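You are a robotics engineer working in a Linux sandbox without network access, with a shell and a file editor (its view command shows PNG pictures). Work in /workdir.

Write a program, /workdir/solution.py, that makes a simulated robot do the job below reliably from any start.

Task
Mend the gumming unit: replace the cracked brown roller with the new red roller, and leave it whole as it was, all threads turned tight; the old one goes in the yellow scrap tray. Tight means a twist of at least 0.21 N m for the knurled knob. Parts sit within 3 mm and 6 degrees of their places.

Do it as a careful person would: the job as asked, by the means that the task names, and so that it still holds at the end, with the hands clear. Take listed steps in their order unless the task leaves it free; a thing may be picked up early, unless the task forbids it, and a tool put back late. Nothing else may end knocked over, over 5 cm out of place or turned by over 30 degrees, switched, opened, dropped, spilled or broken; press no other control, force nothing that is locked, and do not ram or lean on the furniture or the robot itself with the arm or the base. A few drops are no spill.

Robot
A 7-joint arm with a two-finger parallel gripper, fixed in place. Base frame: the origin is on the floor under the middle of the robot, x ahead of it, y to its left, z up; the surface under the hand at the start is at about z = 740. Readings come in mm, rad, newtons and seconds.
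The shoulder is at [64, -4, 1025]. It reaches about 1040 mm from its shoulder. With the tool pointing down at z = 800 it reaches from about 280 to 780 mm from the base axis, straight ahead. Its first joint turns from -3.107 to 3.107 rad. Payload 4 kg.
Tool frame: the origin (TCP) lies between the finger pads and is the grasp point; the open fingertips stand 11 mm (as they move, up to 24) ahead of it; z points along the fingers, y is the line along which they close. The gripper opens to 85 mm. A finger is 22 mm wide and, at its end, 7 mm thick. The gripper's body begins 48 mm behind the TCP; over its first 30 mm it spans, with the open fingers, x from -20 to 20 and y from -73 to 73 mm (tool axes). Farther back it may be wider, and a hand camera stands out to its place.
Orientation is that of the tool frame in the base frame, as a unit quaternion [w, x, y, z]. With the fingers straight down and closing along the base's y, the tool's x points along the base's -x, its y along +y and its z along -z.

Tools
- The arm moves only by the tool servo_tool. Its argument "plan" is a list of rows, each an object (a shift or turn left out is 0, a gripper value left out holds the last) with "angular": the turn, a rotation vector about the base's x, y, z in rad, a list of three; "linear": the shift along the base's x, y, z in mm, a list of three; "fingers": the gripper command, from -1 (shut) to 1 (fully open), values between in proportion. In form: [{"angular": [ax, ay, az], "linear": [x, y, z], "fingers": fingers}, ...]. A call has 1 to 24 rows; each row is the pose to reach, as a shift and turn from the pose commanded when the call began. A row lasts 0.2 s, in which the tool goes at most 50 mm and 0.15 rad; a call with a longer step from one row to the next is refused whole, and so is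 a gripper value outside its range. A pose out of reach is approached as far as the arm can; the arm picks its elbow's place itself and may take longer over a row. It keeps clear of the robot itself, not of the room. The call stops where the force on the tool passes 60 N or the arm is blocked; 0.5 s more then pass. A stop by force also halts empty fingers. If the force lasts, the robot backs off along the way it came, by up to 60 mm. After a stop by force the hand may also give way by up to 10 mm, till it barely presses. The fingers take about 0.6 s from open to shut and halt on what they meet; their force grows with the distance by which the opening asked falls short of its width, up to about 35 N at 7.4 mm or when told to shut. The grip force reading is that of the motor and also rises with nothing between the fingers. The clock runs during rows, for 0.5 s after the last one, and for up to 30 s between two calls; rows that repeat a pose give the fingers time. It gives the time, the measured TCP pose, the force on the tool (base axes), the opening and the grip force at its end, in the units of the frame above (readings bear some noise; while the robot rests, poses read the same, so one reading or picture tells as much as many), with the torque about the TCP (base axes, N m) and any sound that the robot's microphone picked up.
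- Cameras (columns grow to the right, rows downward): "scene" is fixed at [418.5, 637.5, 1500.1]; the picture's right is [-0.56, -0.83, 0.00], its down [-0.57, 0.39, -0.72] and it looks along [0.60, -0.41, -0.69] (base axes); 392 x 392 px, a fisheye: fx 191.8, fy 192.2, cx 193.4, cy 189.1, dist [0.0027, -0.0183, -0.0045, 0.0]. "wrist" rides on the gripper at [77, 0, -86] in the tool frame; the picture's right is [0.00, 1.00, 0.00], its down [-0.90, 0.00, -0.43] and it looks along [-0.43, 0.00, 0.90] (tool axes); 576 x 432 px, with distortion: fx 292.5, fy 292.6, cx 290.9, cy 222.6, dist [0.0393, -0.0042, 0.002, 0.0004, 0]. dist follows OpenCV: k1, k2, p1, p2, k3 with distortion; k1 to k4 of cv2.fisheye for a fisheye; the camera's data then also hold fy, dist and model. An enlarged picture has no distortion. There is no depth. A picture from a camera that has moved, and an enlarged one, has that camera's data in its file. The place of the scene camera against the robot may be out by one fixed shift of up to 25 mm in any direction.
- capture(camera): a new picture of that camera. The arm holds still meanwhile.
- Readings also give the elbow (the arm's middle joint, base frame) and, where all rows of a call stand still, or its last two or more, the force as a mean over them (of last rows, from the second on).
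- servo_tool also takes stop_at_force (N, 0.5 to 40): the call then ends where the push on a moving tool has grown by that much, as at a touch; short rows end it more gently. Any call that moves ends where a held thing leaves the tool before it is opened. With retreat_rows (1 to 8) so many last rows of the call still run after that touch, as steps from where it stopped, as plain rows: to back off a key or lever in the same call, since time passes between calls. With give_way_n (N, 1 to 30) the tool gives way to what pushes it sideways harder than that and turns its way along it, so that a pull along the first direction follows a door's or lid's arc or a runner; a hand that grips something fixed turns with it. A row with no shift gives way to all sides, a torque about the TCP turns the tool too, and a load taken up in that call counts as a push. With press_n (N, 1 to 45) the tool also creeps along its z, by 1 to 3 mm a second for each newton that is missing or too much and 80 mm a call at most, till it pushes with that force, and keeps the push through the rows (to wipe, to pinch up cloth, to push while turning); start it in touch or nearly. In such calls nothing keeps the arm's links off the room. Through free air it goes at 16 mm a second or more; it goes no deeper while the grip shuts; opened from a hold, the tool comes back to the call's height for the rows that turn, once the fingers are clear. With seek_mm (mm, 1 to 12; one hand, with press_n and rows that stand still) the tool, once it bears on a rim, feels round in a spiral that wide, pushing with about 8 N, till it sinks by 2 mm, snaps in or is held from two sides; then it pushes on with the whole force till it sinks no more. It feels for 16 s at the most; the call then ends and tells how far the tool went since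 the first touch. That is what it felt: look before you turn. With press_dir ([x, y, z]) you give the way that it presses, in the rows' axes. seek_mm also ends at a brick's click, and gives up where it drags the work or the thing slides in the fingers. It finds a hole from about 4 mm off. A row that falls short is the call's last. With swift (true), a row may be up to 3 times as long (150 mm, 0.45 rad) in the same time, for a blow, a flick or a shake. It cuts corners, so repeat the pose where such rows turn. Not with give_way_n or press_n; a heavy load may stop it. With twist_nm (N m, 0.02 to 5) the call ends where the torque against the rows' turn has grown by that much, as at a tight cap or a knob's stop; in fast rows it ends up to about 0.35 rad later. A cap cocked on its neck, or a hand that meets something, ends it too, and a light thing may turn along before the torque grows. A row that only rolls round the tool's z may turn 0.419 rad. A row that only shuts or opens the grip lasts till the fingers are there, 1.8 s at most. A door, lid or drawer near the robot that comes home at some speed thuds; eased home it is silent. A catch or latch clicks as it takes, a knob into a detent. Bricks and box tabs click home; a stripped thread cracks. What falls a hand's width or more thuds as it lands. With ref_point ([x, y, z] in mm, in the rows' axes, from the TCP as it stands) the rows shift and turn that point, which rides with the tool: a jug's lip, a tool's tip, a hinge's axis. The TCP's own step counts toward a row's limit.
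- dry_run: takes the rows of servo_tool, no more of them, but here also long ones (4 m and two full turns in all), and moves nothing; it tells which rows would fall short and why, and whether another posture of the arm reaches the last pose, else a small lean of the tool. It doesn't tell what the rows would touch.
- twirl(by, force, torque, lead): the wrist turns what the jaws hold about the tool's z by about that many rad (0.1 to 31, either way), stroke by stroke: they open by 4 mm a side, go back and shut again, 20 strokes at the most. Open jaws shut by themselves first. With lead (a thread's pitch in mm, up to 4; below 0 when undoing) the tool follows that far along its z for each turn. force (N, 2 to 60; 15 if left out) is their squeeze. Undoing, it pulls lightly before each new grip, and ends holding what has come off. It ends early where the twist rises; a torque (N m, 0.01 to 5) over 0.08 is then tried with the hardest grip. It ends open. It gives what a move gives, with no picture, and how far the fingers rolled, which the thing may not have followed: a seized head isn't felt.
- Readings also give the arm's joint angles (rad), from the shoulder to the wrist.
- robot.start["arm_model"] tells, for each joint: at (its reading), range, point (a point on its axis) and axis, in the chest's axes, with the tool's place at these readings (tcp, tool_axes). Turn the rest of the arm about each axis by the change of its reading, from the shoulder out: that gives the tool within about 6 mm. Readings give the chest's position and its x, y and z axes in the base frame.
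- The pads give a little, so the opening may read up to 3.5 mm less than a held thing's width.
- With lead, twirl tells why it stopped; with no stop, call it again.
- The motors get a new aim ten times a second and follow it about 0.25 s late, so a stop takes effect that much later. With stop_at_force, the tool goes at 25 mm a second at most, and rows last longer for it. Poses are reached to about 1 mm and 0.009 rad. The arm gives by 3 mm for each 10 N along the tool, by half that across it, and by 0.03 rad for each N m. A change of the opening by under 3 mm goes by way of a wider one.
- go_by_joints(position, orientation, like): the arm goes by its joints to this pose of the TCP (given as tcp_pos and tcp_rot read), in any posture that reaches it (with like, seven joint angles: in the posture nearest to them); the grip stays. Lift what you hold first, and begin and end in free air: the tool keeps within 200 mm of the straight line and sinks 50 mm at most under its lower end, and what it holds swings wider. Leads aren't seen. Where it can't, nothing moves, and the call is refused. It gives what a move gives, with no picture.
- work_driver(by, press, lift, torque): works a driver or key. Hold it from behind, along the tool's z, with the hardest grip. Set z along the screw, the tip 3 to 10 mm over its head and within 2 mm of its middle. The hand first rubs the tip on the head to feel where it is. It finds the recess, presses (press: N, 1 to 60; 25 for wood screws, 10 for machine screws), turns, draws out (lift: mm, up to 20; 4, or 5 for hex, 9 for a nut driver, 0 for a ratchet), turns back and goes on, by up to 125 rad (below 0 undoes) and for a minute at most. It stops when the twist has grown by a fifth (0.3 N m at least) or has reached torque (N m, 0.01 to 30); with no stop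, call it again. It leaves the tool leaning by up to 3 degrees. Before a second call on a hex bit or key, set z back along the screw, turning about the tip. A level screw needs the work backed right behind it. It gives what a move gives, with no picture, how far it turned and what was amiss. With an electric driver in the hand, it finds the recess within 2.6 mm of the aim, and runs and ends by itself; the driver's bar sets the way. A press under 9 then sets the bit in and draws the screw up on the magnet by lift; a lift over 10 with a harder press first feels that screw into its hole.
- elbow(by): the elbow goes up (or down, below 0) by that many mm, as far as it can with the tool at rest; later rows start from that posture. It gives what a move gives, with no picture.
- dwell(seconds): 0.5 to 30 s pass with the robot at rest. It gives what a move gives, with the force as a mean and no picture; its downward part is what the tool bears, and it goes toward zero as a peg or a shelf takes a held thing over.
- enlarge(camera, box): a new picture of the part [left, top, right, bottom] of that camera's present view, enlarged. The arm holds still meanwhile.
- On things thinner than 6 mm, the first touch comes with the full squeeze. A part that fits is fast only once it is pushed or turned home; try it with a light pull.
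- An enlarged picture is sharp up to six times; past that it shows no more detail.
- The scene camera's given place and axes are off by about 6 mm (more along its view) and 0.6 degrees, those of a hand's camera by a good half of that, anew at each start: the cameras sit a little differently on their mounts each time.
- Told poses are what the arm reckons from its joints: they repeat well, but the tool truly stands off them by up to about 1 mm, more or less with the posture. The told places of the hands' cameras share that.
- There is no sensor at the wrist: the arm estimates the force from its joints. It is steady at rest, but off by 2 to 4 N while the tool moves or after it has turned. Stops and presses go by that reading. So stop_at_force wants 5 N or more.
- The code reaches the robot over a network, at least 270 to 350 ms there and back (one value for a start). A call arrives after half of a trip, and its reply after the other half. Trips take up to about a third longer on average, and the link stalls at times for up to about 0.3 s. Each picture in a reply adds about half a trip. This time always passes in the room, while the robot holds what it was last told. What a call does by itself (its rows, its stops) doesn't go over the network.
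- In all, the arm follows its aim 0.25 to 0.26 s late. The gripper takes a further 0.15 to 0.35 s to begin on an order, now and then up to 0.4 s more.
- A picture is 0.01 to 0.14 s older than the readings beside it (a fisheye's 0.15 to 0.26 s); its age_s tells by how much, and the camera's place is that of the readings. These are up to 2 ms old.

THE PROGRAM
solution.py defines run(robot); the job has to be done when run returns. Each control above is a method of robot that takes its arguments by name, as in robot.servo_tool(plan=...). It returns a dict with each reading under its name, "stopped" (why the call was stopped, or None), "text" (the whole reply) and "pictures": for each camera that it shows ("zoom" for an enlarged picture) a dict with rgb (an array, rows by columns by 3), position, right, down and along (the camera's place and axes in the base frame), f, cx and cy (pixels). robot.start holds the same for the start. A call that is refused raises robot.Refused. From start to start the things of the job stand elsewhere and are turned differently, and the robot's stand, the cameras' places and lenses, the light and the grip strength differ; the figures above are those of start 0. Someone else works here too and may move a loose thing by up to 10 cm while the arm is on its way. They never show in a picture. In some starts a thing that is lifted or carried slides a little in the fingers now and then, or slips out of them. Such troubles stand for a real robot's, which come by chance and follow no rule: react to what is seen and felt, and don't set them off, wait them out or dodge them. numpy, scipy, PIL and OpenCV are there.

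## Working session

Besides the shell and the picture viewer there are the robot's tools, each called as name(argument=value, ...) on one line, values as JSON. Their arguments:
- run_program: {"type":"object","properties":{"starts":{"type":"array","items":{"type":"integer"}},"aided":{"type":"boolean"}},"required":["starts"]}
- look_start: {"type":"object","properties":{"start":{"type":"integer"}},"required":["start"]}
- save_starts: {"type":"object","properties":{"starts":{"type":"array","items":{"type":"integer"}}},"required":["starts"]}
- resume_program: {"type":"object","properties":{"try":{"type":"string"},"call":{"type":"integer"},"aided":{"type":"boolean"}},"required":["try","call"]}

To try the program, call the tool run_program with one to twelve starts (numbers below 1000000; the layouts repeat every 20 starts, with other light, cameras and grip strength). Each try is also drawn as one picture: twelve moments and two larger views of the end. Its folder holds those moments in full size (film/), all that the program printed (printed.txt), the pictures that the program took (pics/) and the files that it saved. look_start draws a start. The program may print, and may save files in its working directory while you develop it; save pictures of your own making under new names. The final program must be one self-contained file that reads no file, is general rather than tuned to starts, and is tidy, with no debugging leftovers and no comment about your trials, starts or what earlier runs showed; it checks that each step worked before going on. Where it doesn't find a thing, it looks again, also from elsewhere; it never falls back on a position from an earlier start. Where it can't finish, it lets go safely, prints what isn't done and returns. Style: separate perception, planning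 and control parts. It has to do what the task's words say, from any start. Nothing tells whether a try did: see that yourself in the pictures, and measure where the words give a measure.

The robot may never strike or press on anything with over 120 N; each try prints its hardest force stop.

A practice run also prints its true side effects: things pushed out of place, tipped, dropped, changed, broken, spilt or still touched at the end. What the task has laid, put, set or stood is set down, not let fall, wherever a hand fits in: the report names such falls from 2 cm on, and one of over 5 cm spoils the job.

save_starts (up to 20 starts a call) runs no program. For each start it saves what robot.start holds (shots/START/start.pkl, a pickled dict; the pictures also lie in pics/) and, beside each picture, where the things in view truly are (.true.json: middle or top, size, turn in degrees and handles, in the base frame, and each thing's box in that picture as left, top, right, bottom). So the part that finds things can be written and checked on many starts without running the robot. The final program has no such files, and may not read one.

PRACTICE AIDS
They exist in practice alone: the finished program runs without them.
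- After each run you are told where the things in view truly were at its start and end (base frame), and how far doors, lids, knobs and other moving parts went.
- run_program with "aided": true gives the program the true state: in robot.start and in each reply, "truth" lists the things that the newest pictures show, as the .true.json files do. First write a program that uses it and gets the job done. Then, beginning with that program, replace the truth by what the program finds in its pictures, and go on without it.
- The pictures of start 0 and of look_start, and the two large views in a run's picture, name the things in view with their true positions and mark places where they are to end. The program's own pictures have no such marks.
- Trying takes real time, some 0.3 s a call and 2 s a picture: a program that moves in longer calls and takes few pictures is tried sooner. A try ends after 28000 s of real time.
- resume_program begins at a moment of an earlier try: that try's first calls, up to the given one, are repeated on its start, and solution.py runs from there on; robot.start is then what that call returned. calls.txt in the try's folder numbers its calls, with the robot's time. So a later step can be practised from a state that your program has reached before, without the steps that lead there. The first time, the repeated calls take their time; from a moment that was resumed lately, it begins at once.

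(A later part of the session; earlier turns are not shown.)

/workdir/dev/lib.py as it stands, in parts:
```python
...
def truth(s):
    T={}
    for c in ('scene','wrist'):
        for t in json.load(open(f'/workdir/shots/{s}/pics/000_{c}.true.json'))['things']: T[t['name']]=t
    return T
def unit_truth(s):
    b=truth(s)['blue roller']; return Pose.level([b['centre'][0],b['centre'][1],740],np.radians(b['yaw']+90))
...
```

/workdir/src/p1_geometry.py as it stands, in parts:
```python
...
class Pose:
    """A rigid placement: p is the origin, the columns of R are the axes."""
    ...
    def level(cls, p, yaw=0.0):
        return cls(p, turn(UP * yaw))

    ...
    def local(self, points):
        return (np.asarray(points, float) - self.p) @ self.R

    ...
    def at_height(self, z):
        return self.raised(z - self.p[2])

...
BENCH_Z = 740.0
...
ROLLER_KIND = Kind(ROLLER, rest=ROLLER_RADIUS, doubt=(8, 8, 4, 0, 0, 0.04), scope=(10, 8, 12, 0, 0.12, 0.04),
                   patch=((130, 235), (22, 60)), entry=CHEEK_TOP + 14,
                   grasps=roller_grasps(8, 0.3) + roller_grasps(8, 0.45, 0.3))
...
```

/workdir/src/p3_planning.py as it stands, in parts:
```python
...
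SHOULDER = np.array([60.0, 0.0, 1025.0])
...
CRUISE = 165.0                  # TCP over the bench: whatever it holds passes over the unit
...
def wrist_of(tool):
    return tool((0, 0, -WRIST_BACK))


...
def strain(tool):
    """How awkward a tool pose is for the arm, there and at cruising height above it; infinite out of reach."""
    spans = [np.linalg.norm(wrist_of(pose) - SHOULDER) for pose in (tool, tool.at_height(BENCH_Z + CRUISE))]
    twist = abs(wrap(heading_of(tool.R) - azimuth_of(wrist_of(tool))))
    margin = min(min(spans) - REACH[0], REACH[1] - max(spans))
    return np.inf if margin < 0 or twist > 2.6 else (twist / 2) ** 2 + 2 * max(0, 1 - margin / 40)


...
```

```bash
cd /workdir && cat src/p3*.py src/p4*.py
```

```text
# ======================================================================================
# Planning: reach, viewpoints, grasps and free places on the bench
# ======================================================================================

SHOULDER = np.array([60.0, 0.0, 1025.0])
REACH = (275.0, 708.0)          # of the wrist from the shoulder
CRUISE = 165.0                  # TCP over the bench: whatever it holds passes over the unit


def azimuth_of(point):
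    return np.arctan2(point[1] - SHOULDER[1], point[0] - SHOULDER[0])


def wrist_of(tool):
    return tool((0, 0, -WRIST_BACK))


def outward(pose):
    """Of the two directions along the pose's x, the one that points away from the robot."""
    azimuth = azimuth_of(pose.p)
    return azimuth + wrap(2 * (pose.yaw - azimuth)) / 2


def strain(tool):
    """How awkward a tool pose is for the arm, there and at cruising height above it; infinite out of reach."""
    spans = [np.linalg.norm(wrist_of(pose) - SHOULDER) for pose in (tool, tool.at_height(BENCH_Z + CRUISE))]
    twist = abs(wrap(heading_of(tool.R) - azimuth_of(wrist_of(tool))))
    margin = min(min(spans) - REACH[0], REACH[1] - max(spans))
    return np.inf if margin < 0 or twist > 2.6 else (twist / 2) ** 2 + 2 * max(0, 1 - margin / 40)


def viewpoint(target, distance, heading, pitch, above_axis=0.25):
    """The tool pose that shows the target from a distance, above the picture's middle and so clear of the fingers."""
    R = stance(heading, pitch)
    sight = CAMERA_MOUNT((0, -distance * np.sin(above_axis), distance * np.cos(above_axis)))
    tool = Pose(np.asarray(target) - R @ sight, R)
    arm = wrist_of(tool) - SHOULDER
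    out = np.hypot(*arm[:2])
    allowed = np.clip(out, REACH[0], np.sqrt((REACH[1] - 15) ** 2 - arm[2] ** 2))
    return tool.shifted(np.r_[arm[:2] * (allowed / out - 1), 0])


def sweep_view(azimuth):
    return Pose(SHOULDER + (470 * np.cos(azimuth), 470 * np.sin(azimuth), 135), stance(azimuth, 0.4))


def survey_view(frame):
    return viewpoint(Pose.level(frame.p, outward(frame))((-50, 0, 0)), 520, outward(frame), 0.3, 0.12)


def lookouts(centre, azimuth):
    """Wide views: of the bench round the centre, if there is one, and then of all the bench within reach."""
    if centre is not None:
        around = Pose.level((*centre[:2], BENCH_Z), azimuth_of(centre))
        for shift, distance in (((0, 0), 400), ((-70, 0), 520), ((0, 200), 450), ((0, -200), 450)):
            yield viewpoint(around((*shift, 0)), distance, around.yaw, 0.3, 0.15)
    for angle in sorted(np.arange(-2, 3) * 0.65, key=lambda angle: abs(angle - azimuth / 2)):
        yield sweep_view(angle)


def calibration_views(frame):
    """Tool poses that show the unit from three sides and each of its ends from near by, with the span to be shown."""
    ahead = outward(frame)
    views = [((0, 0, 80), 300, -1.57, 0.0), ((0, -CHEEK_Y, 90), 180, 0, 0.3), ((0, 0, 80), 280, 0, 0.0),
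             ((0, CHEEK_Y, 90), 180, 0, 0.0), ((0, 0, 80), 300, 1.57, 0.3)]
    return [(viewpoint(frame(target), distance, ahead + heading, pitch), frame(target), 200 if distance > 200 else 65)
            for target, distance, heading, pitch in views]


def inspection_views(point):
    """Tool poses that show a point slantwise from the left and from the right."""
    tools = [viewpoint(point, 290, azimuth_of(point) + side * 1.1, 0.0, 0.1) for side in SIDES]
    return [tool.at_height(max(tool.p[2], BENCH_Z + CRUISE)) for tool in tools]


def hand_clears(tool, opening, obstacles, margin):
    body = Body(hand(opening), tool)
    wire = body.wire()
    near = [obstacle for obstacle in obstacles if np.linalg.norm(obstacle.pose.p - tool.p) < 450]
    return all(min(obstacle.distance(wire).min(), body.distance(obstacle.wire()).min()) >= margin for obstacle in near)


def low_points(grasp, tool):
    """Those points of the open hand that come near the bench, in the axes of the thing that it takes there."""
    points = Body(hand(grasp.opening), tool).wire()[::5]
    return points[points[:, 2] < 42]


def choose_grasp(scene, part, grasps, target=None):
    """The grasp that suits where the part is, and the target if there is one; or None. It keeps the part's way round."""
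    source = scene.pose_of(part)

    def cost(grasp):
        arrivals = (strain(target.turned(yaw) @ grasp.after) + (yaw != 0) for yaw in part.kind.turns) if target else [0]
        return strain(source @ grasp.pose) + min(arrivals) + grasp.cost + 5 * part.missed.count(grasp)

    for grasp in sorted(grasps, key=cost):
        if cost(grasp) < np.inf and (part.place or hand_clears(source @ grasp.pose, grasp.opening, scene.others(part), 2)):
            return grasp
    return None


def choose_tip(scene, part, room_at):
    """A grasp for tipping a fallen part where it lies, or None."""
    body = part.kind.at(part.pose)

    def has_room(grasp):
        points = part.pose(low_points(grasp, grasp.pose))
        return grasp not in part.missed and strain(part.pose @ grasp.pose) < 1.5 \
            and (room_at(points[body.distance(points) > 25]) > 0).all()

    return choose_grasp(scene, part, [grasp for grasp in part.kind.tips if has_room(grasp)]) if scene.lies_free(part) else None


def choose_pull(scene, part, room_at):
    """For a roller that is hemmed in: a grasp near its end, and the shift that brings its middle there; or None."""
    obstacles = scene.others(part)
    for grasp in sorted(END_GRASPS, key=lambda g: g.cost + strain(part.pose @ g.pose) + 5 * part.missed.count(g)):
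        way = part.pose.levelled().R[:, 0] * np.sign(grasp.pose.p[0])
        shift = way * (abs(grasp.pose.p[0]) + 30)
        tools = [part.pose.shifted(shift * share) @ grasp.pose for share in (0, 0.5, 1)]
        track = part.pose.p + 130 * way + np.outer(np.linspace(0.2, 1, 9), shift - 19 * way)
        if (room_at(track) > 0).all() and all(strain(tool) < np.inf for tool in tools) \
                and all(hand_clears(tool, grasp.opening, obstacles, 2) for tool in tools):
            return grasp, shift
    return None


def choose_turn(kind, target, grip):
    """The turn about the vertical with which a held part is best set at the target."""
    return min(kind.turns, key=lambda yaw: strain(target.turned(yaw) @ grip.inverse()) + (yaw != 0))


def choose_spot(scene, part, room_at, grasps):
    """A place on the bare bench where one of the grasps can set the part down and its next step can begin, or None."""
    kind = grasps[0].tips_to or part.kind
    ahead = Pose.level(scene.frame.pose.p, outward(scene.frame.pose))
    wish = part.spot.p if part.spot else ahead((-150, 1.4 * ahead.local(scene.frame.pose(part.seat.p))[1], 0))
    taken = scene.others(part) + [other.kind.at(other.spot) for other in scene.parts if other.spot and other is not part]
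    grid = ahead([(u, v, kind.rest) for u in range(-240, 30, 10) for v in range(-420, 421, 10)])
    uses = [[(tool, grasp.opening, low_points(grasp, tool)) for grasp, tool in choices]
            for choices in ([(g, g.after) for g in grasps], [(g, g.pose) for g in kind.tips or kind.grasps])]

    def usable(pose, tool, opening, low):
        return strain(pose @ tool) < 1.5 and room_at(pose(low)).min() > 6 and hand_clears(pose @ tool, opening, taken, 12)

    options = []
    square = (scene.frame.pose @ part.seat).yaw
    for cost, yaw in ((0, 0), (40, np.pi / 2), (40, -np.pi / 2), (60, np.pi)):
        pose = Pose.level((0, 0, 0), square + yaw)
        outline = kind.at(pose).wire()[::3]
        for point in grid[room_at(grid[:, None] + outline).min(axis=1) > 28]:
            options.append((np.linalg.norm(point - wish) + cost, pose.shifted(point), outline + point))
    for _, pose, outline in sorted(options, key=lambda option: option[0]):
        if all(body.distance(outline).min() > 32 for body in taken) \
                and all(any(usable(pose, *use) for use in choices) for choices in uses):
            return pose
    return None


# ======================================================================================
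# Control: moving the arm and pointing its camera
# ======================================================================================

STILL = np.zeros(3)


class Trouble(Exception):
    """A step did not work."""


class Arm:
    """Absolute moves on top of the robot's relative ones."""

    def __init__(self, robot):
        self.robot, self.reading = robot, robot.start
        self.aim, self.aim_samples = self.pose, 1
        self.load = 0.0     # the opening at which it holds a part, or 0

    @property
    def pose(self):
        w, x, y, z = self.reading["tcp_rot"]
        return Pose(self.reading["tcp_pos"], Rotation.from_quat([x, y, z, w]).as_matrix())

    @property
    def opening(self):
        return self.reading["gripper_width"]

    @property
    def wrist_joint(self):
        return self.reading["joint angles"][6]

    def forget_aim(self):
        self.aim, self.aim_samples = self.pose, 1

    def servo(self, steps, **options):
        """Runs steps of (shift, turn, opening or None) from the present aim; tells whether they ran to the end."""
        plan = [{"linear": [float(v) for v in shift], "angular": [float(v) for v in angle]} for shift, angle, _ in steps]
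        for row, (_, _, opening) in zip(plan, steps):
            if opening is not None:
                row["fingers"] = float(np.clip(opening / 42.5 - 1, -1, 1))
        self.reading = self.robot.servo_tool(plan=plan, **options)
        shift, angle, _ = steps[-1]
        goal = Pose(self.aim.p + shift, turn(angle) @ self.aim.R)
        stopped = self.reading["stopped"]
        arrived = not stopped and np.linalg.norm(goal.p - self.pose.p) < 5 and \
            np.linalg.norm(turn_vector(goal.R @ self.pose.R.T)) < 0.05
        if arrived:
            self.aim = goal
        elif stopped and "row's line" in stopped and np.linalg.norm(shift) > 0 and np.linalg.norm(angle) < 0.02:
            line = shift / np.linalg.norm(shift)
            self.aim = self.aim.shifted(line * ((self.pose.p - self.aim.p) @ line))
        else:
            self.forget_aim()
        if self.load and (self.opening < self.load - 6 or "left the tool" in (stopped or "")):
            self.load = 0.0
            raise Trouble("it slipped out of the fingers")
        return arrived

    def move(self, goal, step=45.0, opening=None, settle=0, **options):
        """A straight move, turning the way round that the wrist allows; tells whether it arrived."""
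        start = self.aim
        free = azimuth_of(wrist_of(goal)) - azimuth_of(wrist_of(start)) - self.wrist_joint
        swing = free + wrap(heading_of(goal.R) - heading_of(start.R) - free)
        lean = turn_vector(turn(-UP * swing) @ goal.R @ start.R.T)
        turning = abs(swing) + np.linalg.norm(lean)
        count = int(np.ceil(max(np.linalg.norm(goal.p - start.p) / step, turning / 0.14, 1)))
        path = [Pose(start.p + t * (goal.p - start.p), turn(UP * swing * t) @ turn(lean * t) @ start.R)
                for t in np.linspace(0, 1, count + 1)[1:]] + [goal] * settle
        rows = 20 if turning > 2.8 else 24
        for first in range(0, len(path), rows):
            steps = [(pose.p - self.aim.p, turn_vector(pose.R @ self.aim.R.T), opening)
                     for pose in path[first:first + rows]]
            if not self.servo(steps, **options):
                return False
        return True

    def fly(self, goal, opening=None, step=45.0, settle=2):
        """A move through free air. There the readings also tell where the aim really is."""
        if not self.move(goal, step, opening, settle):
            raise Trouble(f"the arm did not reach {goal.p.round()} ({self.reading['stopped']})")
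        if settle:
            self.aim_samples += 1
            gain = 1 / min(self.aim_samples, 3)
            self.aim = Pose(self.aim.p + gain * (self.pose.p - self.aim.p),
                            turn(gain * turn_vector(self.pose.R @ self.aim.R.T)) @ self.aim.R)

    def rise(self):
        if self.aim.p[2] < BENCH_Z + CRUISE - 4:
            self.fly(self.aim.at_height(BENCH_Z + CRUISE), step=30, settle=0)

    def travel(self, goal, opening=None):
        """Up to cruising height, across, and down to the goal."""
        self.rise()
        if goal.p[2] < BENCH_Z + CRUISE - 4:
            self.fly(goal.at_height(BENCH_Z + CRUISE), opening, settle=0)
        self.fly(goal, opening)

    def feel(self, goal, force, step, near=0.0):
        """A slow move that ends at a touch; gives the distance left. A touch farther off than near is tried again."""
        left = np.inf
        for _ in range(6):
            if self.move(goal, step, stop_at_force=force):
                return 0.0
            before, left = left, float(np.linalg.norm(goal.p - self.pose.p))
            if left < near or before - left < 1.0:
                break
        return left

    def grip(self, opening):
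        self.load = 0.0
        self.servo([(STILL, STILL, opening)] * 2)

    def roll(self, angle, **options):
        """Turns the upright tool about its axis, anticlockwise from above; tells whether it went all the way."""
        angles = np.linspace(0, angle, int(abs(angle) / 0.41) + 2)[1:]
        return self.servo([(STILL, self.aim.R[:, 2] * -a, None) for a in angles], **options)

    def regrip(self, point, wrist_joint, opening):
        """Opens, takes the TCP to the point, winds the wrist to that joint angle and shuts again."""
        self.load = 0.0
        shift, axis, angle = point - self.aim.p, -self.aim.R[:, 2], wrist_joint - self.wrist_joint
        turns = [axis * a for a in np.linspace(0, angle, int(abs(angle) / 0.41) + 2)]
        self.servo([(STILL, STILL, opening)] + [(shift, vector, opening) for vector in turns + turns[-1:]]
                   + [(shift, turns[-1], 0)] * 2)

    def twirl(self, angle, torque):
        """Tightens what is between the fingers; gives how far they rolled and whether they met that torque."""
        self.load = 0.0
        self.reading = self.robot.twirl(by=angle, force=30, torque=torque, lead=THREAD_PITCH)
        self.forget_aim()
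        return abs(float(self.reading["fingers rolled"])), "torque asked" in (self.reading["stopped"] or "")

    def unwind(self, goal):
        """Goes to the goal with the elbow up and the wrist in the middle of its range."""
        x, y, z, w = (float(v) for v in Rotation.from_matrix(goal.R).as_quat())
        like = [float(azimuth_of(goal.p)), 0.3, 0.0, 1.5, 0.0, 1.2, 0.0]
        for _ in range(2):
            try:
                self.reading = self.robot.go_by_joints(position=goal.p.tolist(), orientation=[w, x, y, z], like=like)
                return self.forget_aim()
            except self.robot.Refused:
                self.fly(goal)


class Eyes:
    """Points the wrist camera, and keeps the scene up to date with what it shows."""

    def __init__(self, arm, scene):
        self.arm, self.scene = arm, scene
        lens = arm.robot.start["pictures"]["wrist"]
        self.focal, self.centre = lens["f"], np.array([lens["cx"], lens["cy"]])
        self.told_mount, self.mount_error = arm.pose.inverse() @ camera_pose(lens), Pose()
        self.just_found = None      # the thing whose place has been searched out last

    def shoot(self, points=None, margin=0.0):
        """A picture, enlarged to what it shows of the points and a margin round them."""
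        low, high = np.zeros(2), PICTURE_SIZE
        if points is not None:
            local = (self.arm.pose @ self.told_mount @ self.mount_error).local(points)
            depth = np.maximum(local[:, 2:], 30)
            pixels, rim = self.centre + self.focal * local[:, :2] / depth, self.focal * margin / depth
            low, high = (np.clip(v, 0, PICTURE_SIZE) for v in ((pixels - rim).min(0), (pixels + rim).max(0)))
            size = PICTURE_SIZE * np.clip(((high - low) / PICTURE_SIZE).max(), 0.22, 1)
            low = np.clip((low + high - size) / 2, 0, PICTURE_SIZE - size)
            high = low + size
        box = [int(round(v)) for v in (*low, *high)]
        picture = self.arm.robot.enlarge(camera="wrist", box=box)["pictures"]["zoom"]
        told = camera_pose(picture)
        return View(picture, told @ self.mount_error, told @ self.told_mount.inverse(), self.arm.opening)

    def outline(self, thing, around=None, span=np.inf):
        """Points on the thing as it is thought to be, within a span of some point."""
        scene = self.scene
        pose = self.arm.pose @ scene.grip if thing is scene.held else scene.pose_of(thing)
        points = np.vstack([body.wire() for body in placed(scene.model(thing), pose)])
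        return points if around is None else points[np.linalg.norm((points - around)[:, :2], axis=1) < span]

    def shoot_seat(self, part):
        """A picture of a part's seat, and of the part in the hand above it."""
        scene = self.scene
        points = self.outline(scene.frame, scene.frame.pose(part.seat.p), 200 if part.kind is ROLLER_KIND else 90)
        return self.shoot(np.vstack([points, self.outline(part)]) if scene.held else points, 8)

    def update(self, view, thing):
        """Corrects the pose of a thing that is about where it is thought to be; tells whether it is."""
        scene = self.scene
        spread = (3, 2, 2, 0, 0, 0) if thing.place else thing.kind.doubt
        least = FAIR_SUPPORT if thing in (self.just_found, scene.tray) else GOOD_SUPPORT
        fit = measure([view], scene, thing, scene.pose_of(thing), spread, least=least)
        if fit and thing.place:
            thing.place = scene.frame.pose.inverse() @ fit.pose
        elif fit:
            thing.pose = fit.pose
        return bool(fit)

    def update_grip(self, view):
        self.scene.grip = measure_grip(view, self.scene) or self.scene.grip

    def follow(self, part):
        """Looks at a part from where the hand is, and for it if it is not there; tells whether it was there."""
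        frame = self.scene.frame
        view = self.shoot_seat(part) if part.place else self.shoot(self.outline(part), 14)
        if part.place and not self.update(view, frame):
            self.search(frame)
        elif not self.update(view, part):
            self.search_part(part)
        else:
            return True
        return False

    def inspect(self, part, sighting):
        """Looks from two sides at what seemed to be the part; tells whether it is."""
        views = []
        for tool in inspection_views(sighting.p):
            self.arm.travel(tool)
            views.append(self.shoot(part.kinds[0].at(sighting).wire(), 22))
        found = identify(views, self.scene, part, sighting)
        if found:
            part.kind = found[0]
            self.scene.put(part, found[1])
        return bool(found)

    def search(self, thing, first=None):
        """Looks for a thing from one place after another."""
        scene = self.scene
        thing.pose, thing.place = scene.pose_of(thing), None
        known = thing.pose or scene.frame.pose
        tools = lookouts(known.p if known else None, azimuth_of(self.arm.aim.p))
        refuted = []
        for tool in [first, *tools] if first else tools:
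            self.arm.travel(tool, None if scene.held else 85)
            for pose in sightings(self.shoot(), scene, thing)[:3]:
                if thing not in scene.parts:
                    thing.pose, self.just_found = pose, thing
                    return
                if sum(np.linalg.norm(pose.p - point) < 15 for point in refuted) < 2 and self.inspect(thing, pose):
                    self.just_found = thing
                    return
                refuted.append(pose.p)
        raise Trouble(f"the {thing.name} is nowhere to be seen")

    def search_part(self, part):
        """Looks for a part that has fallen or been moved, and first for the unit, which may have moved with it."""
        scene = self.scene
        part.pose, part.place, scene.lost = scene.pose_of(part), None, part
        self.search(scene.frame)
        self.search(part)
        scene.lost = None

    def calibrate(self):
        """Finds the camera's true place on the hand, and the unit's on the bench, from views all round the unit."""
        scene = self.scene
        views = []
        for tool, target, span in calibration_views(scene.frame.pose):
            self.arm.travel(tool)
            views.append(self.shoot(self.outline(scene.frame, target, span), 14))
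        model, pose, error = scene.model(scene.frame), scene.frame.pose.at_height(BENCH_Z), self.mount_error
        for share in (1, 0.3):
            fit = fit_edges(views, model, pose, share * np.array((9, 9, 1.5, 0, 0, 0.02)),
                            mount_spread=share * np.array((5, 5, 10, 0.012, 0.012, 0.012)))
            pose, error = fit.pose, error @ fit.mount_shift
            for view in views:
                view.camera = view.camera @ fit.mount_shift
        if min(EdgeSamples(view, placed(model, pose), ()).support() for view in views) < FAIR_SUPPORT:
            raise Trouble("the views of the unit do not agree")
        scene.frame.pose, scene.bench, self.mount_error = pose, pose.p[2], error

    def survey(self):
        """Looks over the unit and the bench before it; gives the map of the room there."""
        scene = self.scene
        self.arm.travel(survey_view(scene.frame.pose), None if scene.held else 85)
        view = self.shoot()
        if not measure([view], scene, scene.frame, scene.frame.pose, (3, 3, 3, 0, 0, 0.01), least=GOOD_SUPPORT):
            self.search(scene.frame, survey_view(scene.frame.pose))
            self.arm.travel(survey_view(scene.frame.pose))
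            view = self.shoot()
        return TopView(view, scene.bench, scene.screens(scene.frame, view) if scene.held else ()).room_map()
```

```bash
cd /workdir && cat src/p5*.py; cat dev/tail.py
```

```text
# ======================================================================================
# Control: the job, step by step
# ======================================================================================

STROKE = 4.7                                    # rad per grip on a knob
TWISTS = (0.36, 0.36, 0.36, 0.3, 0.3, 0.3)      # N m, for each go at tightening: the wrist's estimate is rough
NUDGES = ((0, 0), (0, 0), (1, 0), (-1, 0), (0, 1), (0, -1))     # mm, for each try at a seat


class Job:
    def __init__(self, robot):
        self.arm, self.scene = Arm(robot), Scene()
        self.eyes = Eyes(self.arm, self.scene)

    # ---- picking up

    def home_in(self, part, grasp):
        """Brings the open hand just over the grasp, looking on the way; tells whether the part was where expected."""
        arm, scene, cruise = self.arm, self.scene, BENCH_Z + CRUISE
        low = (scene.pose_of(part) @ grasp.pose).p[2] + 44
        arm.travel((scene.pose_of(part) @ grasp.pose).at_height(max(low, cruise)), grasp.opening)
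        if not self.eyes.follow(part):
            return False
        if low > cruise - 25:
            return True
        tool = scene.pose_of(part) @ grasp.pose
        arm.fly(tool.at_height(cruise), settle=0)
        arm.fly(tool.raised(44))
        return self.eyes.follow(part)

    def close_on(self, part, grasp):
        """Goes down from just over the grasp and shuts the fingers; gives the part's pose in the tool's axes."""
        arm = self.arm
        tool = self.scene.pose_of(part) @ grasp.pose
        part.missed.append(grasp)
        arm.fly(tool.at_height(arm.aim.p[2]), settle=0)
        left = arm.feel(tool, force=7, step=5, near=3)
        if left > 4:
            raise Trouble("the fingers met something on the way down")
        if left:
            arm.move(arm.aim.raised(1.5))
        arm.grip(0)
        if not grasp.width - 4.5 < arm.opening < grasp.width + 2.5:
            raise Trouble(f"the fingers shut to {arm.opening} mm, not on the part")
        part.missed.clear()
        return grasp.pose.raised(arm.aim.p[2] - tool.p[2]).inverse()

    def lift(self, part, grasp):
        """From just over the grasp: takes hold, undoes a knob from its stud, and lifts the part to cruising height."""
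        arm, scene = self.arm, self.scene
        grip = self.close_on(part, grasp)
        if part.place and part.kind is KNOB_KIND:
            self.unscrew(part)
            grasp = KNOB_KIND.grasps[0]
            grip = Pose(grip.p, grasp.pose.R.T)
        start, source, place = arm.aim, scene.pose_of(part), part.place
        way_out = max(part.kind.entry - place.p[2], 0) + 6 if place else 8
        arm.load, scene.held, scene.grasp, scene.grip = arm.opening, part, grasp, grip
        part.pose, part.place = source, None
        if arm.feel(start.raised(way_out), force=12, step=4) > 1:
            arm.move(start, step=3)
            scene.held, part.place = None, place
            raise Trouble("it does not come free")
        scene.grip, part.kind = grip @ grasp.tilt, grasp.tips_to or part.kind
        arm.rise()

    def pull_free(self, part):
        """Draws a roller along its axis out of a place too narrow for a grasp at its middle."""
        pull = choose_pull(self.scene, part, self.eyes.survey())
        if not pull:
            raise Trouble("there is no room for the hand")
        grasp, shift = pull
        if self.home_in(part, grasp):
            grip = self.close_on(part, grasp)
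            self.arm.feel(self.arm.aim.shifted(shift + 1.0 * UP), force=15, step=5)
            part.pose = (self.arm.aim @ grip).levelled().at_height(self.scene.bench + part.kind.rest)
            self.arm.grip(grasp.opening)
            self.eyes.search_part(part)

    def set_right(self, part):
        """Tips a fallen part a quarter turn toward upright, or first takes it where there is room for that."""
        scene, room = self.scene, self.eyes.survey()
        grasp = choose_tip(scene, part, room) or choose_grasp(scene, part, part.kind.grasps)
        spot = grasp and choose_spot(scene, part, room, [grasp])
        if not spot:
            raise Trouble("there is no room to set it upright")
        if self.home_in(part, grasp):
            self.lift(part, grasp)
            self.set_down(part, None, spot)

    def take(self, part, target):
        """Picks a part up the right way up, with a grasp that suits the target."""
        for _ in range(8):
            grasp = part.upright and choose_grasp(self.scene, part, part.kind.grasps, target)
            if grasp and self.home_in(part, grasp):
                return self.lift(part, grasp)
            if not grasp and part.kind is ROLLER_KIND:
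                self.pull_free(part)
            elif not grasp:
                self.set_right(part)
        raise Trouble("it is never where it was seen")

    # ---- setting down

    def align(self, part, base, place):
        """Brings the held part over a place on the base (frame, tray, or None for the bench); gives the part's goal."""
        arm, scene, eyes = self.arm, self.scene, self.eyes

        def goal():
            return base.pose @ place if base else place

        for _ in range(5):
            hover = (goal() @ scene.grip.inverse()).at_height(BENCH_Z + CRUISE)
            arm.travel(hover)
            if base is scene.frame:
                view = eyes.shoot_seat(part)
            else:
                view = eyes.shoot(np.vstack([eyes.outline(thing) for thing in (part, base) if thing]), 12)
            eyes.update_grip(view)
            if base and not eyes.update(view, base):
                eyes.search(base)
                continue
            error = hover.inverse() @ (goal() @ scene.grip.inverse()).at_height(hover.p[2])
            if base is not scene.frame or np.linalg.norm(error.p) < 2.5 and np.linalg.norm(turn_vector(error.R)) < 0.04:
                return goal()
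        raise Trouble("it does not keep still")

    def lower(self, goal, clear, near):
        """Lowers the held part: freely to one height over the goal, then with care, and from the other height gently.

        Gives the height over the goal at which it bears.
        """
        arm = self.arm
        tool = goal @ self.scene.grip.inverse()
        arm.fly(tool.at_height(arm.aim.p[2]), settle=0)
        if arm.aim.p[2] > tool.p[2] + clear:
            arm.fly(tool.raised(clear), step=25)
        blocked = near < clear and arm.feel(tool.raised(near), force=8, step=5)
        if not blocked and not arm.feel(tool.raised(-9), force=5.5, step=1.6, near=11):
            raise Trouble("there is nothing under it")
        return arm.pose.p[2] - tool.p[2]

    def let_go(self):
        arm, scene = self.arm, self.scene
        scene.held.pose, scene.held = (arm.pose @ scene.grip).levelled(), None
        arm.grip(scene.grasp.opening)

    def back_off(self):
        self.arm.fly(self.arm.aim.raised(20), step=10, settle=0)

    def set_down(self, part, base, place):
        """Sets the held part on the bench or in the tray, and looks whether it stays."""
        goal = self.align(part, base, place)
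        if self.lower(goal, clear=48, near=11) > 10:
            raise Trouble("something lies in its way")
        self.let_go()
        part.pose = part.pose.at_height(goal.p[2])
        self.back_off()
        self.arm.travel(self.arm.aim.at_height(BENCH_Z + CRUISE))
        self.eyes.follow(part)

    def insert(self, part):
        """Lowers the held part into its seat and lets go; a knob comes to rest on the start of its thread."""
        scene = self.scene
        place = part.seat.raised(THREAD_LENGTH if part.kind is KNOB_KIND else 0)
        turned = place.turned(choose_turn(part.kind, scene.frame.pose @ place, scene.grip))
        clear = part.kind.entry - place.p[2] + 4
        for nudge in NUDGES:
            goal = self.align(part, scene.frame, turned.shifted((*nudge, 0)))
            gap = self.lower(goal, clear, clear)
            if gap < 2.5:
                self.let_go()
                part.place = place
                return
            self.arm.feel(self.arm.aim.raised(clear - gap), force=12, step=4)
        self.eyes.search(scene.frame)
        raise Trouble("it does not go into its seat")

    # ---- knobs

    def turn_knob(self, centre, strokes, direction):
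        """Turns the knob under the TCP's place centre up (1) or down (-1); gives the TCP's place after that."""
        arm, grasp = self.arm, KNOB_KIND.grasps[0]
        for _ in range(strokes):
            arm.regrip(centre, -direction * STROKE / 2, grasp.opening)
            if not grasp.width - 4.5 < arm.opening < grasp.width + 2.5:
                raise Trouble("the knob is not between the fingers")
            if not arm.roll(direction * STROKE, **({"twist_nm": 0.45} if direction < 0 else {})):
                break
            centre = centre + UP * direction * THREAD_PITCH * STROKE / (2 * np.pi)
        return centre

    def unscrew(self, knob):
        """Undoes the gripped knob until a light pull lifts it."""
        arm = self.arm
        centre = arm.aim.p
        top = centre + UP * max(0, THREAD_LENGTH - (knob.place.p[2] - knob.seat.p[2]))
        strokes = int(np.ceil(((top - centre)[2] / THREAD_PITCH + 0.6) * 2 * np.pi / STROKE))
        for _ in range(4):
            centre = self.turn_knob(centre, strokes, 1)
            if arm.feel(arm.aim.at_height(top[2] + 4), force=6, step=1.5) == 0:
                return
            centre, strokes = top - UP * 2, 3
        raise Trouble("it does not come off its thread")

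    def screw_home(self, knob):
        """Runs the knob between the open fingers down its thread, and tightens it until it gives no more."""
        arm, grasp = self.arm, KNOB_KIND.grasps[0]
        centre = self.scene.frame.pose(knob.seat.p + grasp.pose.p)
        height = np.clip(knob.place.p[2] - knob.seat.p[2], 0, THREAD_LENGTH)
        arm.fly(Pose(centre + UP * height, stance(heading_of(arm.aim.R))), settle=0)
        centre = self.turn_knob(arm.aim.p, int((height / THREAD_PITCH - 0.5) * 2 * np.pi / STROKE), -1)
        arm.grip(grasp.opening)
        arm.roll(-arm.wrist_joint)
        arm.fly(Pose(centre, stance(heading_of(arm.aim.R))), settle=0)
        met_before = False
        for twist in TWISTS:
            rolled, met = arm.twirl(2 * np.pi, twist)
            if met and met_before and rolled < 1.0:
                knob.place = knob.seat
                return
            met_before = met
        raise Trouble("it does not come tight")

    # ---- steps

    def prepare(self):
        arm, scene, eyes = self.arm, self.scene, self.eyes
        start = sweep_view(np.clip(azimuth_of(arm.aim.p), -1.3, 1.3))
        arm.fly(arm.aim.at_height(start.p[2]), opening=85, settle=0)
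        arm.unwind(start)
        eyes.search(scene.frame, start)
        eyes.calibrate()
        for thing in (scene.tray, scene.new):
            eyes.search(thing, survey_view(scene.frame.pose))
        if not choose_grasp(scene, scene.new, ROLLER_KIND.grasps):
            self.pull_free(scene.new)
        room = eyes.survey()
        for part in (scene.upper, *scene.keepers, *scene.knobs):
            part.spot = choose_spot(scene, part, room, part.kind.grasps)

    def lay_down(self):
        """Sets whatever is in the hand on the bench."""
        scene = self.scene
        spot = choose_spot(scene, scene.held, self.eyes.survey(), [scene.grasp])
        if spot is None:
            raise Trouble("there is no room for it on the bench")
        self.set_down(scene.held, None, spot)

    def park(self, part):
        """Takes a part out of the unit and lays it on the bench."""
        scene = self.scene
        if scene.held:
            self.lay_down()
        if not part.upright and not scene.lies_free(part):
            self.set_right(part)
        if not scene.lies_free(part):
            spot = choose_spot(scene, part, self.eyes.survey(), part.kind.grasps)
            if spot is None:
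                raise Trouble("there is no room for it on the bench")
            self.take(part, spot)
            self.set_down(part, None, spot.turned(choose_turn(part.kind, spot, scene.grip)))
        if not scene.lies_free(part):
            raise Trouble("it does not lie clear of the unit")
        part.spot = None

    def scrap(self):
        """Puts the old roller in the tray, unless it lies there."""
        scene, part = self.scene, self.scene.old
        place = Pose((0, 0, TRAY_FLOOR + ROLLER_RADIUS))
        self.eyes.search(scene.tray)
        if not scene.held and not part.place:
            self.eyes.search(part)
        if scene.held or not scene.in_tray(part):
            if not scene.held:
                self.take(part, scene.tray.pose @ place)
            self.set_down(part, scene.tray, place.turned(choose_turn(part.kind, scene.tray.pose @ place, scene.grip)))
        if not scene.in_tray(part):
            raise Trouble("it is not lying in the tray")

    def fit(self, part):
        """Puts a part in its seat, screws it home if it is a knob, and checks that it sits there."""
        scene = self.scene
        on_thread = part.place and part.kind is KNOB_KIND and part.place.p[2] < part.seat.p[2] + THREAD_LENGTH + 2.5
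        if on_thread:
            grasp = choose_grasp(scene, part, part.kind.grasps)
            if not self.home_in(part, grasp):
                raise Trouble("it has been moved")
            self.close_on(part, grasp)
            self.arm.grip(grasp.opening)
        elif not self.is_seated(part):
            if not scene.held:
                self.take(part, scene.frame.pose @ part.seat)
            self.insert(part)
        if part.kind is KNOB_KIND:
            self.screw_home(part)
        self.back_off()
        self.check_seated(part)

    def is_seated(self, part):
        limit = (2.5, 2.5, 1.5 if part.kind is KNOB_KIND else 2.5)
        return bool(part.place) and (np.abs(part.place.p - part.seat.p) < limit).all() and part.place.tilt < 0.08

    def check_seated(self, part):
        for _ in range(3):
            if part.place:
                tool = min((self.scene.pose_of(part) @ grasp.pose for grasp in part.kind.grasps), key=strain)
                self.arm.travel(tool.at_height(max(tool.p[2] + 44, BENCH_Z + CRUISE)))
                if self.eyes.follow(part):
                    break
        if not self.is_seated(part):
            raise Trouble("it does not sit in its place")

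    def steps(self):
        scene = self.scene
        outer = (*scene.knobs, *scene.keepers, scene.upper)
        return [("find the unit, the red roller and the tray", self.prepare),
                *((f"take off the {part.name}", partial(self.park, part)) for part in outer),
                ("put the brown roller in the scrap tray", self.scrap),
                *((f"fit the {part.name}", partial(self.fit, part)) for part in (scene.new, *outer[::-1])),
                ("see that the brown roller is still in the scrap tray", self.scrap)]

    # ---- when a step goes wrong

    def get_clear(self):
        """Notes a part that has fallen, and gets the hand back into free air."""
        arm, scene = self.arm, self.scene
        if scene.held and not arm.load:
            scene.held.pose = (arm.pose @ scene.grip).levelled().at_height(scene.bench)
            scene.held, scene.lost = None, scene.held
        elif not scene.held:
            arm.grip(max(arm.opening + 12, 30))
        arm.rise()

    def recover(self):
        scene = self.scene
        self.get_clear()
        if scene.lost:
            self.eyes.search_part(scene.lost)
        if scene.held and (scene.grasp.tips_to or not scene.held.upright):
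            self.lay_down()

    def attempt(self, name, step, tries=8):
        """Tries a step several times; tells whether it was done."""
        for count in range(tries):
            try:
                if count:
                    self.recover()
                step()
                return True
            except (Trouble, self.arm.robot.Refused) as trouble:
                print(f"{name}: {trouble}")
        return False

    def withdraw(self):
        self.scene.lost = None
        self.get_clear()
        if self.scene.held:
            self.lay_down()
        self.arm.move(self.arm.aim.at_height(BENCH_Z + 300))


def run(robot):
    job = Job(robot)
    steps = job.steps()
    while steps and job.attempt(*steps[0]):
        steps.pop(0)
    job.attempt("withdraw", job.withdraw, tries=2)
    print("Not done: " + "; ".join(name for name, _ in steps) if steps else "The unit is mended.")


# ---- development logging
import pickle as _pk, time as _tm, os as _os, traceback as _tb
np.set_printoptions(precision=2,suppress=True,linewidth=200)
_L=open('log.txt','w'); _V=[]; _T=[0.0]; _truth=[[]]; _J=[None]; _plan=[None]; _rng=[None]
def _log(*a): _L.write('%6.1f '%_T[0]+' '.join(map(str,a))+'\n'); _L.flush()
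def _ps(p): return '%s r%s'%(p.p.round(2),(turn_vector(p.R)*1000).round(0))
class _R:
    def __init__(s,r): s.r=r; s.start=r.start; s.Refused=r.Refused
    def __getattr__(s,n):
        def f(**k):
            j=_J[0]; drop=False
            if n=='servo_tool' and j and j.arm.load and _plan[0] is not None:
                rows=len(k['plan'])
                if _plan[0]<rows:
                    drop=True; i=_plan[0]; _plan[0]=None; pl=[dict(r) for r in k['plan']]; pl=(pl+[dict(pl[-1]) for _ in range(4)])[:min(i+4,24)]
                    for r in pl[min(i,20):]: r['fingers']=float(min(1,(j.arm.load+8)/42.5-1))
                    k=dict(plan=pl); _log('INJECT drop of',j.scene.held.name,'row',i,'of',rows)
                else: _plan[0]-=rows
            try:
                o=getattr(s.r,n)(**k)
                if drop: o=s.r.servo_tool(plan=[dict(fingers=-1)]*2); o['stopped']='the held thing left the tool'
            except s.Refused as e: _log('REFUSED',n,e); raise
            if 'truth' in o: _truth[0]=o['truth']
            if 'time' in o:
                _T[0]=o['time']
                ex=[x for x in o['text'].split('\n') if x.split(':')[0] not in('time','tcp_pos','tcp_rot','force','moment','gripper_width','grasp_force','joint angles','elbow','chest position','chest axes',"joints allow a turn about the tool's z of") and 'mean force' not in x]
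                last=k['plan'][-1] if 'plan' in k else {}
                _log('  >',n[:5],len(k.get('plan',[])),np.round(last.get('linear',[]),1),np.round(last.get('angular',[]),2),{a:b for a,b in k.items() if a in('stop_at_force','twist_nm')} or '','->',o['tcp_pos'],'F',o['force'],'Mz',o['moment'][2],'w',o['gripper_width'],'j3/7',o['joint angles'][2],o['joint angles'][6],[x.replace('the force on the tool changed by as much as was asked','TOUCH').split('; the commanded')[0][:150] for x in ex] or '')
            return o
        return f
_View0=View.__init__
def _vi(s,picture,camera,tool,opening):
    _View0(s,picture,camera,tool,opening); s.id=len(_V)
    _V.append(dict(jpg=cv2.imencode('.jpg',np.asarray(picture['rgb'])[...,::-1],[1,95])[1],f=s.focal,cx=s.centre[0],cy=s.centre[1],cam=(camera.p,camera.R),tool=(tool.p,tool.R),opening=opening,t=_T[0],fits=[],truth=_truth[0]))
View.__init__=_vi
_fit0=fit_edges; _names={id(FRAME):'FRAME',id(ROLLER):'ROLLER',id(KEEPER):'KEEPER',id(KNOB):'KNOB',id(TRAY):'TRAY'}
def fit_edges(views,model,guess,spread,screens=(),mount_spread=(0,)*6):
    f=_fit0(views,model,guess,spread,screens,mount_spread); B=lambda bs:[(_names[id(b.solids)],b.pose.p,b.pose.R) for b in bs]
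    for v in views[:2]: _V[v.id]['fits'].append(dict(model=B(model),guess=(guess.p,guess.R),spread=spread,screens=B(screens),pose=(f.pose.p,f.pose.R),support=f.support))
    _log('  fit v%d'%views[0].id,_names[id(model[0].solids)],'up%.0f'%(f.pose.R@model[0].pose.R)[2,2],'sup %.2f'%f.support,'at',f.pose.p,'yaw %.3f'%f.pose.yaw,'d',_ps(guess.inverse()@f.pose),('mount '+_ps(f.mount_shift)) if any(mount_spread) else '')
    return f
def _near(p,name):
    key={'knob':'knob','keeper':'keeper','roller':name}[name.split()[-1]]
    ts=[t for t in _truth[0] if key in t['name'] and 'centre' in t]
    t=min(ts,key=lambda t:np.linalg.norm(t['centre']-p),default=None)
    return t and (t['centre'],t['yaw'],t.get('tilt'))
def _wrap(cls,name):
    g=getattr(cls,name)
    def f(s,*a,**k):
        _log(name.upper(),*[x.name if isinstance(x,Thing) else x for x in a if isinstance(x,(Thing,str))])
        if name=='lift':
            _J[0]=s; _plan[0]=int(_rng[0].uniform(0,_DROPROWS)) if _rng[0].random()<_DROP.get(a[0].name.split()[-1],0)*(0.3 if len(a[0].__dict__.get('_dropped',[])) else 1) else None
            if _plan[0] is not None: a[0]._dropped=[1]
        if name=='screw_home' and _NOSCREW: s.arm.fly(s.arm.aim.raised(1)); a[0].seat=a[0].place; return
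        try: o=g(s,*a,**k)
        except Trouble as e: _log('TROUBLE in',name,e); raise
        if name=='lower': _log('GAP %.2f'%o, s.scene.held.name)
        if name=='align': _log('GRIP',_ps((s.scene.grip@s.scene.grasp.after)),'aim-pose',_ps(s.arm.aim.inverse()@s.arm.pose))
        if name=='check_seated': _log('SEATED',a[0].name,a[0].place.p-a[0].seat.p)
        if name=='inspect': _log('INSPECTED',o,a[0].name,'kind',a[0].kinds.index(a[0].kind),'seat' if a[0].place else '',o and (a[0].pose.p,round(np.degrees(a[0].pose.yaw)),round(a[0].pose.tilt,2)),'true',_near(a[1].p,a[0].name),'v%d'%(len(_V)-2))
        return o
    setattr(cls,name,f)
for _n in ('attempt','take','lift','pull_free','set_right','lay_down','align','lower','insert','unscrew','screw_home','check_seated','recover'): _wrap(Job,_n)
for _n in ('search','inspect','calibrate','survey'): _wrap(Eyes,_n)
_run0=run
def run(robot):
    _rng[0]=np.random.default_rng(int(abs(sum(robot.start['tcp_pos'])*10))+_SEED)
    try: _run0(_R(robot))
    except Exception: _log(_tb.format_exc()); raise
    finally: _pk.dump(_V,open('views.pkl','wb'))
```

```bash
cd /workdir && cat dev/t9.py; cat dev/lib.py; cat dev/vlib.py; cat dev/sv.py; cat tab.py; ls runs | tail -30
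```

```text
from lib import *
ims=[]
for s in [int(a) for a in sys.argv[1:]] or range(20):
    V=load(s)
    if not V: continue
    T=truth(s); U=unit_truth(s); sc=Scene(); t=time.time()
    first=lambda l:l[0] if l else None
    p0=first(sightings(V['survey0'],sc,sc.frame)); v=V['survey1']
    sc.frame.pose=first(sightings(v,sc,sc.frame)); t1=time.time()-t
    e=lambda p,q:'none' if p is None else '%s %.3f'%((q.inverse()@p).p.round(0),wrap((q.inverse()@p).yaw))
    P=lambda t,o=0,z=None:Pose.level(t.get('centre',t.get('top')),np.radians(t['yaw']+o))
    sc.tray.pose=first(sightings(v,sc,sc.tray)); sc.new.pose=first(sightings(v,sc,sc.new))
    good=sc.frame.pose; sc.frame.pose=good.nudged([70,-65,0,0,0,0.2]); t=time.time(); again=first(sightings(v,sc,sc.frame)); t2=time.time()-t; sc.frame.pose=good
    t=time.time(); top=TopView(v,740); room=top.room_map()
    im=v.raw.copy(); 
    if sc.new.pose and not choose_grasp(sc,sc.new,ROLLER_KIND.grasps):
        r=choose_pull(sc,sc.new,room); print('pull',r and (r[0].pose.p,r[1]))
    for p in (sc.upper,*sc.keepers,*sc.knobs):
        p.spot=choose_spot(sc,p,room,p.kind.grasps)
        if p.spot: overlay(v,[p.kind.at(p.spot)],k=1,im=im,raw=True)
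        else: print('no spot',p.name)
    t3=time.time()-t; t=time.time(); out=[]
    for p,k in ((sc.knobs[0],KNOB_ON_SIDE),(sc.knobs[1],KNOB_INVERTED),(sc.keepers[0],KEEPER_ON_SIDE)):
        p.kind=k
        for g in (k.grasps[0],k.tips[0],k.tips[1]):
            q=choose_spot(sc,p,room,[g]); out.append('-' if q is None else '%d,%d'%tuple(good.local(q.p)[:2]))
        p.kind=p.kinds[0]
    print(s,e(p0,U),'|',e(good,U),'|',e(again,U),'| red',e(sc.new.pose,P(T['red roller'])),'| tray',e(sc.tray.pose,P(T['scrap'],90)),'t %.1f %.1f %.1f %.1f'%(t1,t2,t3,time.time()-t),out,flush=True)
    g=U(np.array([(u,w,0) for u in range(-330,300,6) for w in range(-500,500,6)])); px=v.project(g[room(g)==0]).round().astype(int); px=px[((px>=0)&(px<v.size)).all(1)]; im[px[:,1],px[:,0]]=(255,255,0)
    ims.append(cv2.resize(im,None,fx=.75,fy=.75,interpolation=cv2.INTER_AREA))
save(ims,'/workdir/pics/m.png',4)
import pickle,json,glob,time,sys,os
import numpy as np,cv2
from PIL import Image
for f in sorted(glob.glob('/workdir/src/p[0-3]*.py')): exec(compile(open(f).read(),f,'exec'))
np.set_printoptions(precision=2,suppress=True,linewidth=170)
def mkview(pic,cam,tool,op):
    v=View(pic,cam,tool,op); v.raw=np.asarray(pic['rgb']); v.told=cam; return v
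def load(s):
    fs=glob.glob(f'/workdir/runs/01[67]_start{s}/views.pkl')
    if not fs: return None
    return {t[0]:mkview(t[1],camera_pose(t[1]),Pose(t[2],t[3]),t[4]) for t in pickle.load(open(fs[0],'rb'))}
def truth(s):
    T={}
    for c in ('scene','wrist'):
        for t in json.load(open(f'/workdir/shots/{s}/pics/000_{c}.true.json'))['things']: T[t['name']]=t
    return T
def unit_truth(s):
    b=truth(s)['blue roller']; return Pose.level([b['centre'][0],b['centre'][1],740],np.radians(b['yaw']+90))
def assembled():
    s=Scene(); return s.model(s.frame)
def overlay(view,bodies,screens=(),k=2,col=(255,0,255),im=None,raw=False):
    if im is None: im=cv2.resize(view.raw,None,fx=k,fy=k,interpolation=cv2.INTER_CUBIC)
    if raw: px=view.project(np.vstack([b.edges(view.camera.p,1.5)[0] for b in bodies]))
    else: px=EdgeSamples(view,bodies,screens,limit=5000).pixels
    for p in px:
        q=(p+0.5)*k-0.5
        if abs(q).max()<5000: cv2.circle(im,(int(round(q[0]*4)),int(round(q[1]*4))),3,col,-1,cv2.LINE_AA,2)
    return im
def save(ims,name,w=2):
    ims=list(ims); H=max(i.shape[0] for i in ims); W=max(i.shape[1] for i in ims)
    ims=[np.pad(i,((0,H-i.shape[0]),(0,W-i.shape[1]),(0,0))) for i in ims]
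    while len(ims)%w: ims.append(np.zeros_like(ims[0]))
    Image.fromarray(np.vstack([np.hstack(ims[i:i+w]) for i in range(0,len(ims),w)])).save(name)
exec(open('/workdir/dev/lib.py').read())
SOL={'FRAME':FRAME,'ROLLER':ROLLER,'KEEPER':KEEPER,'KNOB':KNOB,'TRAY':TRAY}
def rundir(r):
    return sorted(glob.glob(f'/workdir/runs/{r}'))[-1]
def views(r):
    V=pickle.load(open(rundir(r)+'/views.pkl','rb')); out=[]
    for d in V:
        rgb=cv2.imdecode(d['jpg'],1)[...,::-1].copy()
        v=mkview(dict(rgb=rgb,f=d['f'],cx=d['cx'],cy=d['cy']),Pose(*d['cam']),Pose(*d['tool']),d['opening'])
        v.t=d['t']; v.truth=d['truth']; v.fits=[]
        for f in d['fits']:
            B=lambda bs:[Body(SOL[n],Pose(p,R)) for n,p,R in bs]
            v.fits.append(dict(model=B(f['model']),guess=Pose(*f['guess']),spread=f['spread'],screens=B(f['screens']),pose=Pose(*f['pose']),support=f['support'],name=f['model'][0][0]))
        out.append(v)
    return out
def show(v,k=1.5,label='',fits=True):
    im=cv2.resize(v.raw,None,fx=k,fy=k,interpolation=cv2.INTER_CUBIC)
    if fits:
        for f,c in zip(v.fits,[(255,0,255),(0,255,255),(255,255,0),(0,0,255),(255,128,0)]*9):
            im=overlay(v,placed(f['model'],f['pose']),f['screens'],k=k,col=c,im=im)
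    cv2.putText(im,label+' t%.0f '%v.t+' '.join('%s %.2f'%(f['name'][:3],f['support']) for f in v.fits[:6]),(5,18),0,0.55,(255,255,255),2)
    return im
# usage: sv.py run ids... [-r raw] [-k scale] [-w cols]
exec(open('/workdir/dev/vlib.py').read())
a=sys.argv[1:]; raw='-r' in a; a=[x for x in a if x!='-r']; k=1.3; w=2
if '-k' in a: i=a.index('-k'); k=float(a[i+1]); del a[i:i+2]
if '-w' in a: i=a.index('-w'); w=int(a[i+1]); del a[i:i+2]
ims=[]; V=None
for x in a:
    if '_' in x: V=views(x); r=x
    else: ims.append(show(V[int(x)],k,r.replace('start','')+' v'+x,not raw))
save(ims,'/workdir/dev/o.png',min(w,len(ims)))
import json,pickle
for s in range(20):
    d=pickle.load(open(f'shots/{s}/start.pkl','rb'))
    print('---',s,d['tcp_pos'],d['tcp_rot'],d['chest position'],d['pictures']['scene']['position'],d['pictures']['scene']['along'], d['pictures']['scene']['rgb'].shape,d['pictures']['wrist']['f'])
    seen=set()
    for c in ('scene','wrist'):
        for t in json.load(open(f'shots/{s}/pics/000_{c}.true.json'))['things']:
            k=(t['name'],tuple(t.get('centre',t.get('top'))))
            if k in seen: continue
            seen.add(k)
            print('   ',t['name'],t.get('centre',t.get('top')),t.get('size'),t.get('yaw'),t.get('tilt'))
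014_start4
015_start4
016_start0
016_start1
016_start2
016_start3
016_start4
016_start5
016_start6
016_start7
016_start8
016_start9
017_start10
017_start11
017_start12
017_start13
017_start14
017_start15
017_start16
017_start17
017_start18
017_start19
018_start4
019_start0
019_start10
019_start13
019_start17
019_start3
019_start4
020_start0
```

```bash
cd /workdir && cat > dev/t12.py <<'E'
from lib import *
for s in range(20):
    T=truth(s); 
    if 'red roller' not in T: print(s,'no red'); continue
    t=T['red roller']; p=Pose.level(t['centre'],np.radians(t['yaw']))
    out=[]
    for g in ROLLER_KIND.grasps:
        tool=p@g.pose
        spans=[np.linalg.norm(wrist_of(q)-SHOULDER) for q in (tool,tool.at_height(BENCH_Z+CRUISE))]
        out.append('%d/%d %.1f'%(*spans,strain(tool)))
    U=unit_truth(s) if 'blue roller' in T else None
    print(s,t['centre'],t['yaw'],U and U.local(p.p).round(0),out)
E
cd dev && python3 t12.py
```

```text
0 [413.0, -92.0, 758.0] -79.0 [-167.  -52.   18.] ['338/379 0.5', '411/445 1.2', '330/366 0.6', '438/465 1.3']
1 [638.0, -426.0, 767.0] 12.0 [ -42. -336.   27.] ['665/686 1.1', '779/797 inf', '639/657 0.2', '812/826 inf']
2 [677.0, 312.0, 764.0] -60.0 [  19. -268.   24.] ['693/713 inf', '703/723 inf', '697/714 inf', '711/728 inf']
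3 [671.0, -299.0, 764.0] -132.0 [  -9. -309.   24.] ['710/730 inf', '663/684 1.3', '727/744 inf', '657/675 0.9']
4 [644.0, -346.0, 764.0] -25.0 [  64. -256.   24.] ['594/617 0.0', '766/785 inf', '548/570 0.0', '810/825 inf']
5 [155.0, -696.0, 764.0] -154.0 [  22. -292.   24.] ['681/702 2.2', '735/754 inf', '673/691 1.7', '754/770 inf']
6 [555.0, -181.0, 767.0] 13.0 [ -25. -291.   27.] ['459/489 0.1', '603/626 inf', '424/451 0.1', '642/660 inf']
7 [526.0, -358.0, 764.0] -65.0 [  -4. -268.   24.] ['514/541 0.1', '667/688 inf', '475/500 0.1', '707/724 inf']
8 [606.0, -340.0, 764.0] 93.0 [  26. -300.   24.] ['698/718 inf', '599/623 0.3', '727/743 inf', '578/599 0.3']
9 [609.0, -268.0, 764.0] 78.0 [ -21. -278.   24.] ['639/661 0.9', '597/621 0.5', '655/674 1.3', '593/613 0.6']
10 [640.0, -198.0, 758.0] -3.0 [  10. -158.   18.] ['531/558 0.0', '697/718 inf', '488/512 0.0', '740/757 inf']
11 [582.0, -449.0, 767.0] -5.0 [ -48. -309.   27.] ['621/644 0.1', '762/780 inf', '587/607 0.1', '799/814 inf']
12 [575.0, -381.0, 764.0] -18.0 [  45. -241.   24.] ['560/585 0.0', '724/744 inf', '518/541 0.0', '767/782 inf']
13 [731.0, 158.0, 767.0] 39.0 [ -51. -315.   27.] ['614/636 0.1', '770/788 inf', '574/595 0.1', '810/825 inf']
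14 [604.0, -345.0, 767.0] 12.0 [  24. -305.   27.] ['587/611 0.2', '710/730 inf', '558/579 0.2', '744/760 inf']
15 [564.0, -411.0, 764.0] -99.0 [  34. -271.   24.] ['612/636 0.3', '699/719 inf', '595/615 0.4', '726/742 inf']
16 [524.0, -414.0, 764.0] 120.0 [ -56. -274.   24.] ['706/726 inf', '541/567 0.0', '748/764 inf', '499/523 0.0']
17 [489.0, -60.0, 758.0] -63.0 [-141.  -20.   18.] ['391/427 0.3', '489/518 1.4', '374/405 0.4', '520/543 1.4']
18 [513.0, -436.0, 764.0] -146.0 [-117. -296.   24.] ['654/675 1.3', '618/640 0.6', '669/687 1.9', '615/634 0.6']
19 [443.0, -341.0, 764.0] -141.0 [-137. -301.   24.] ['535/561 0.9', '508/535 0.6', '550/572 1.0', '509/532 0.7']
```

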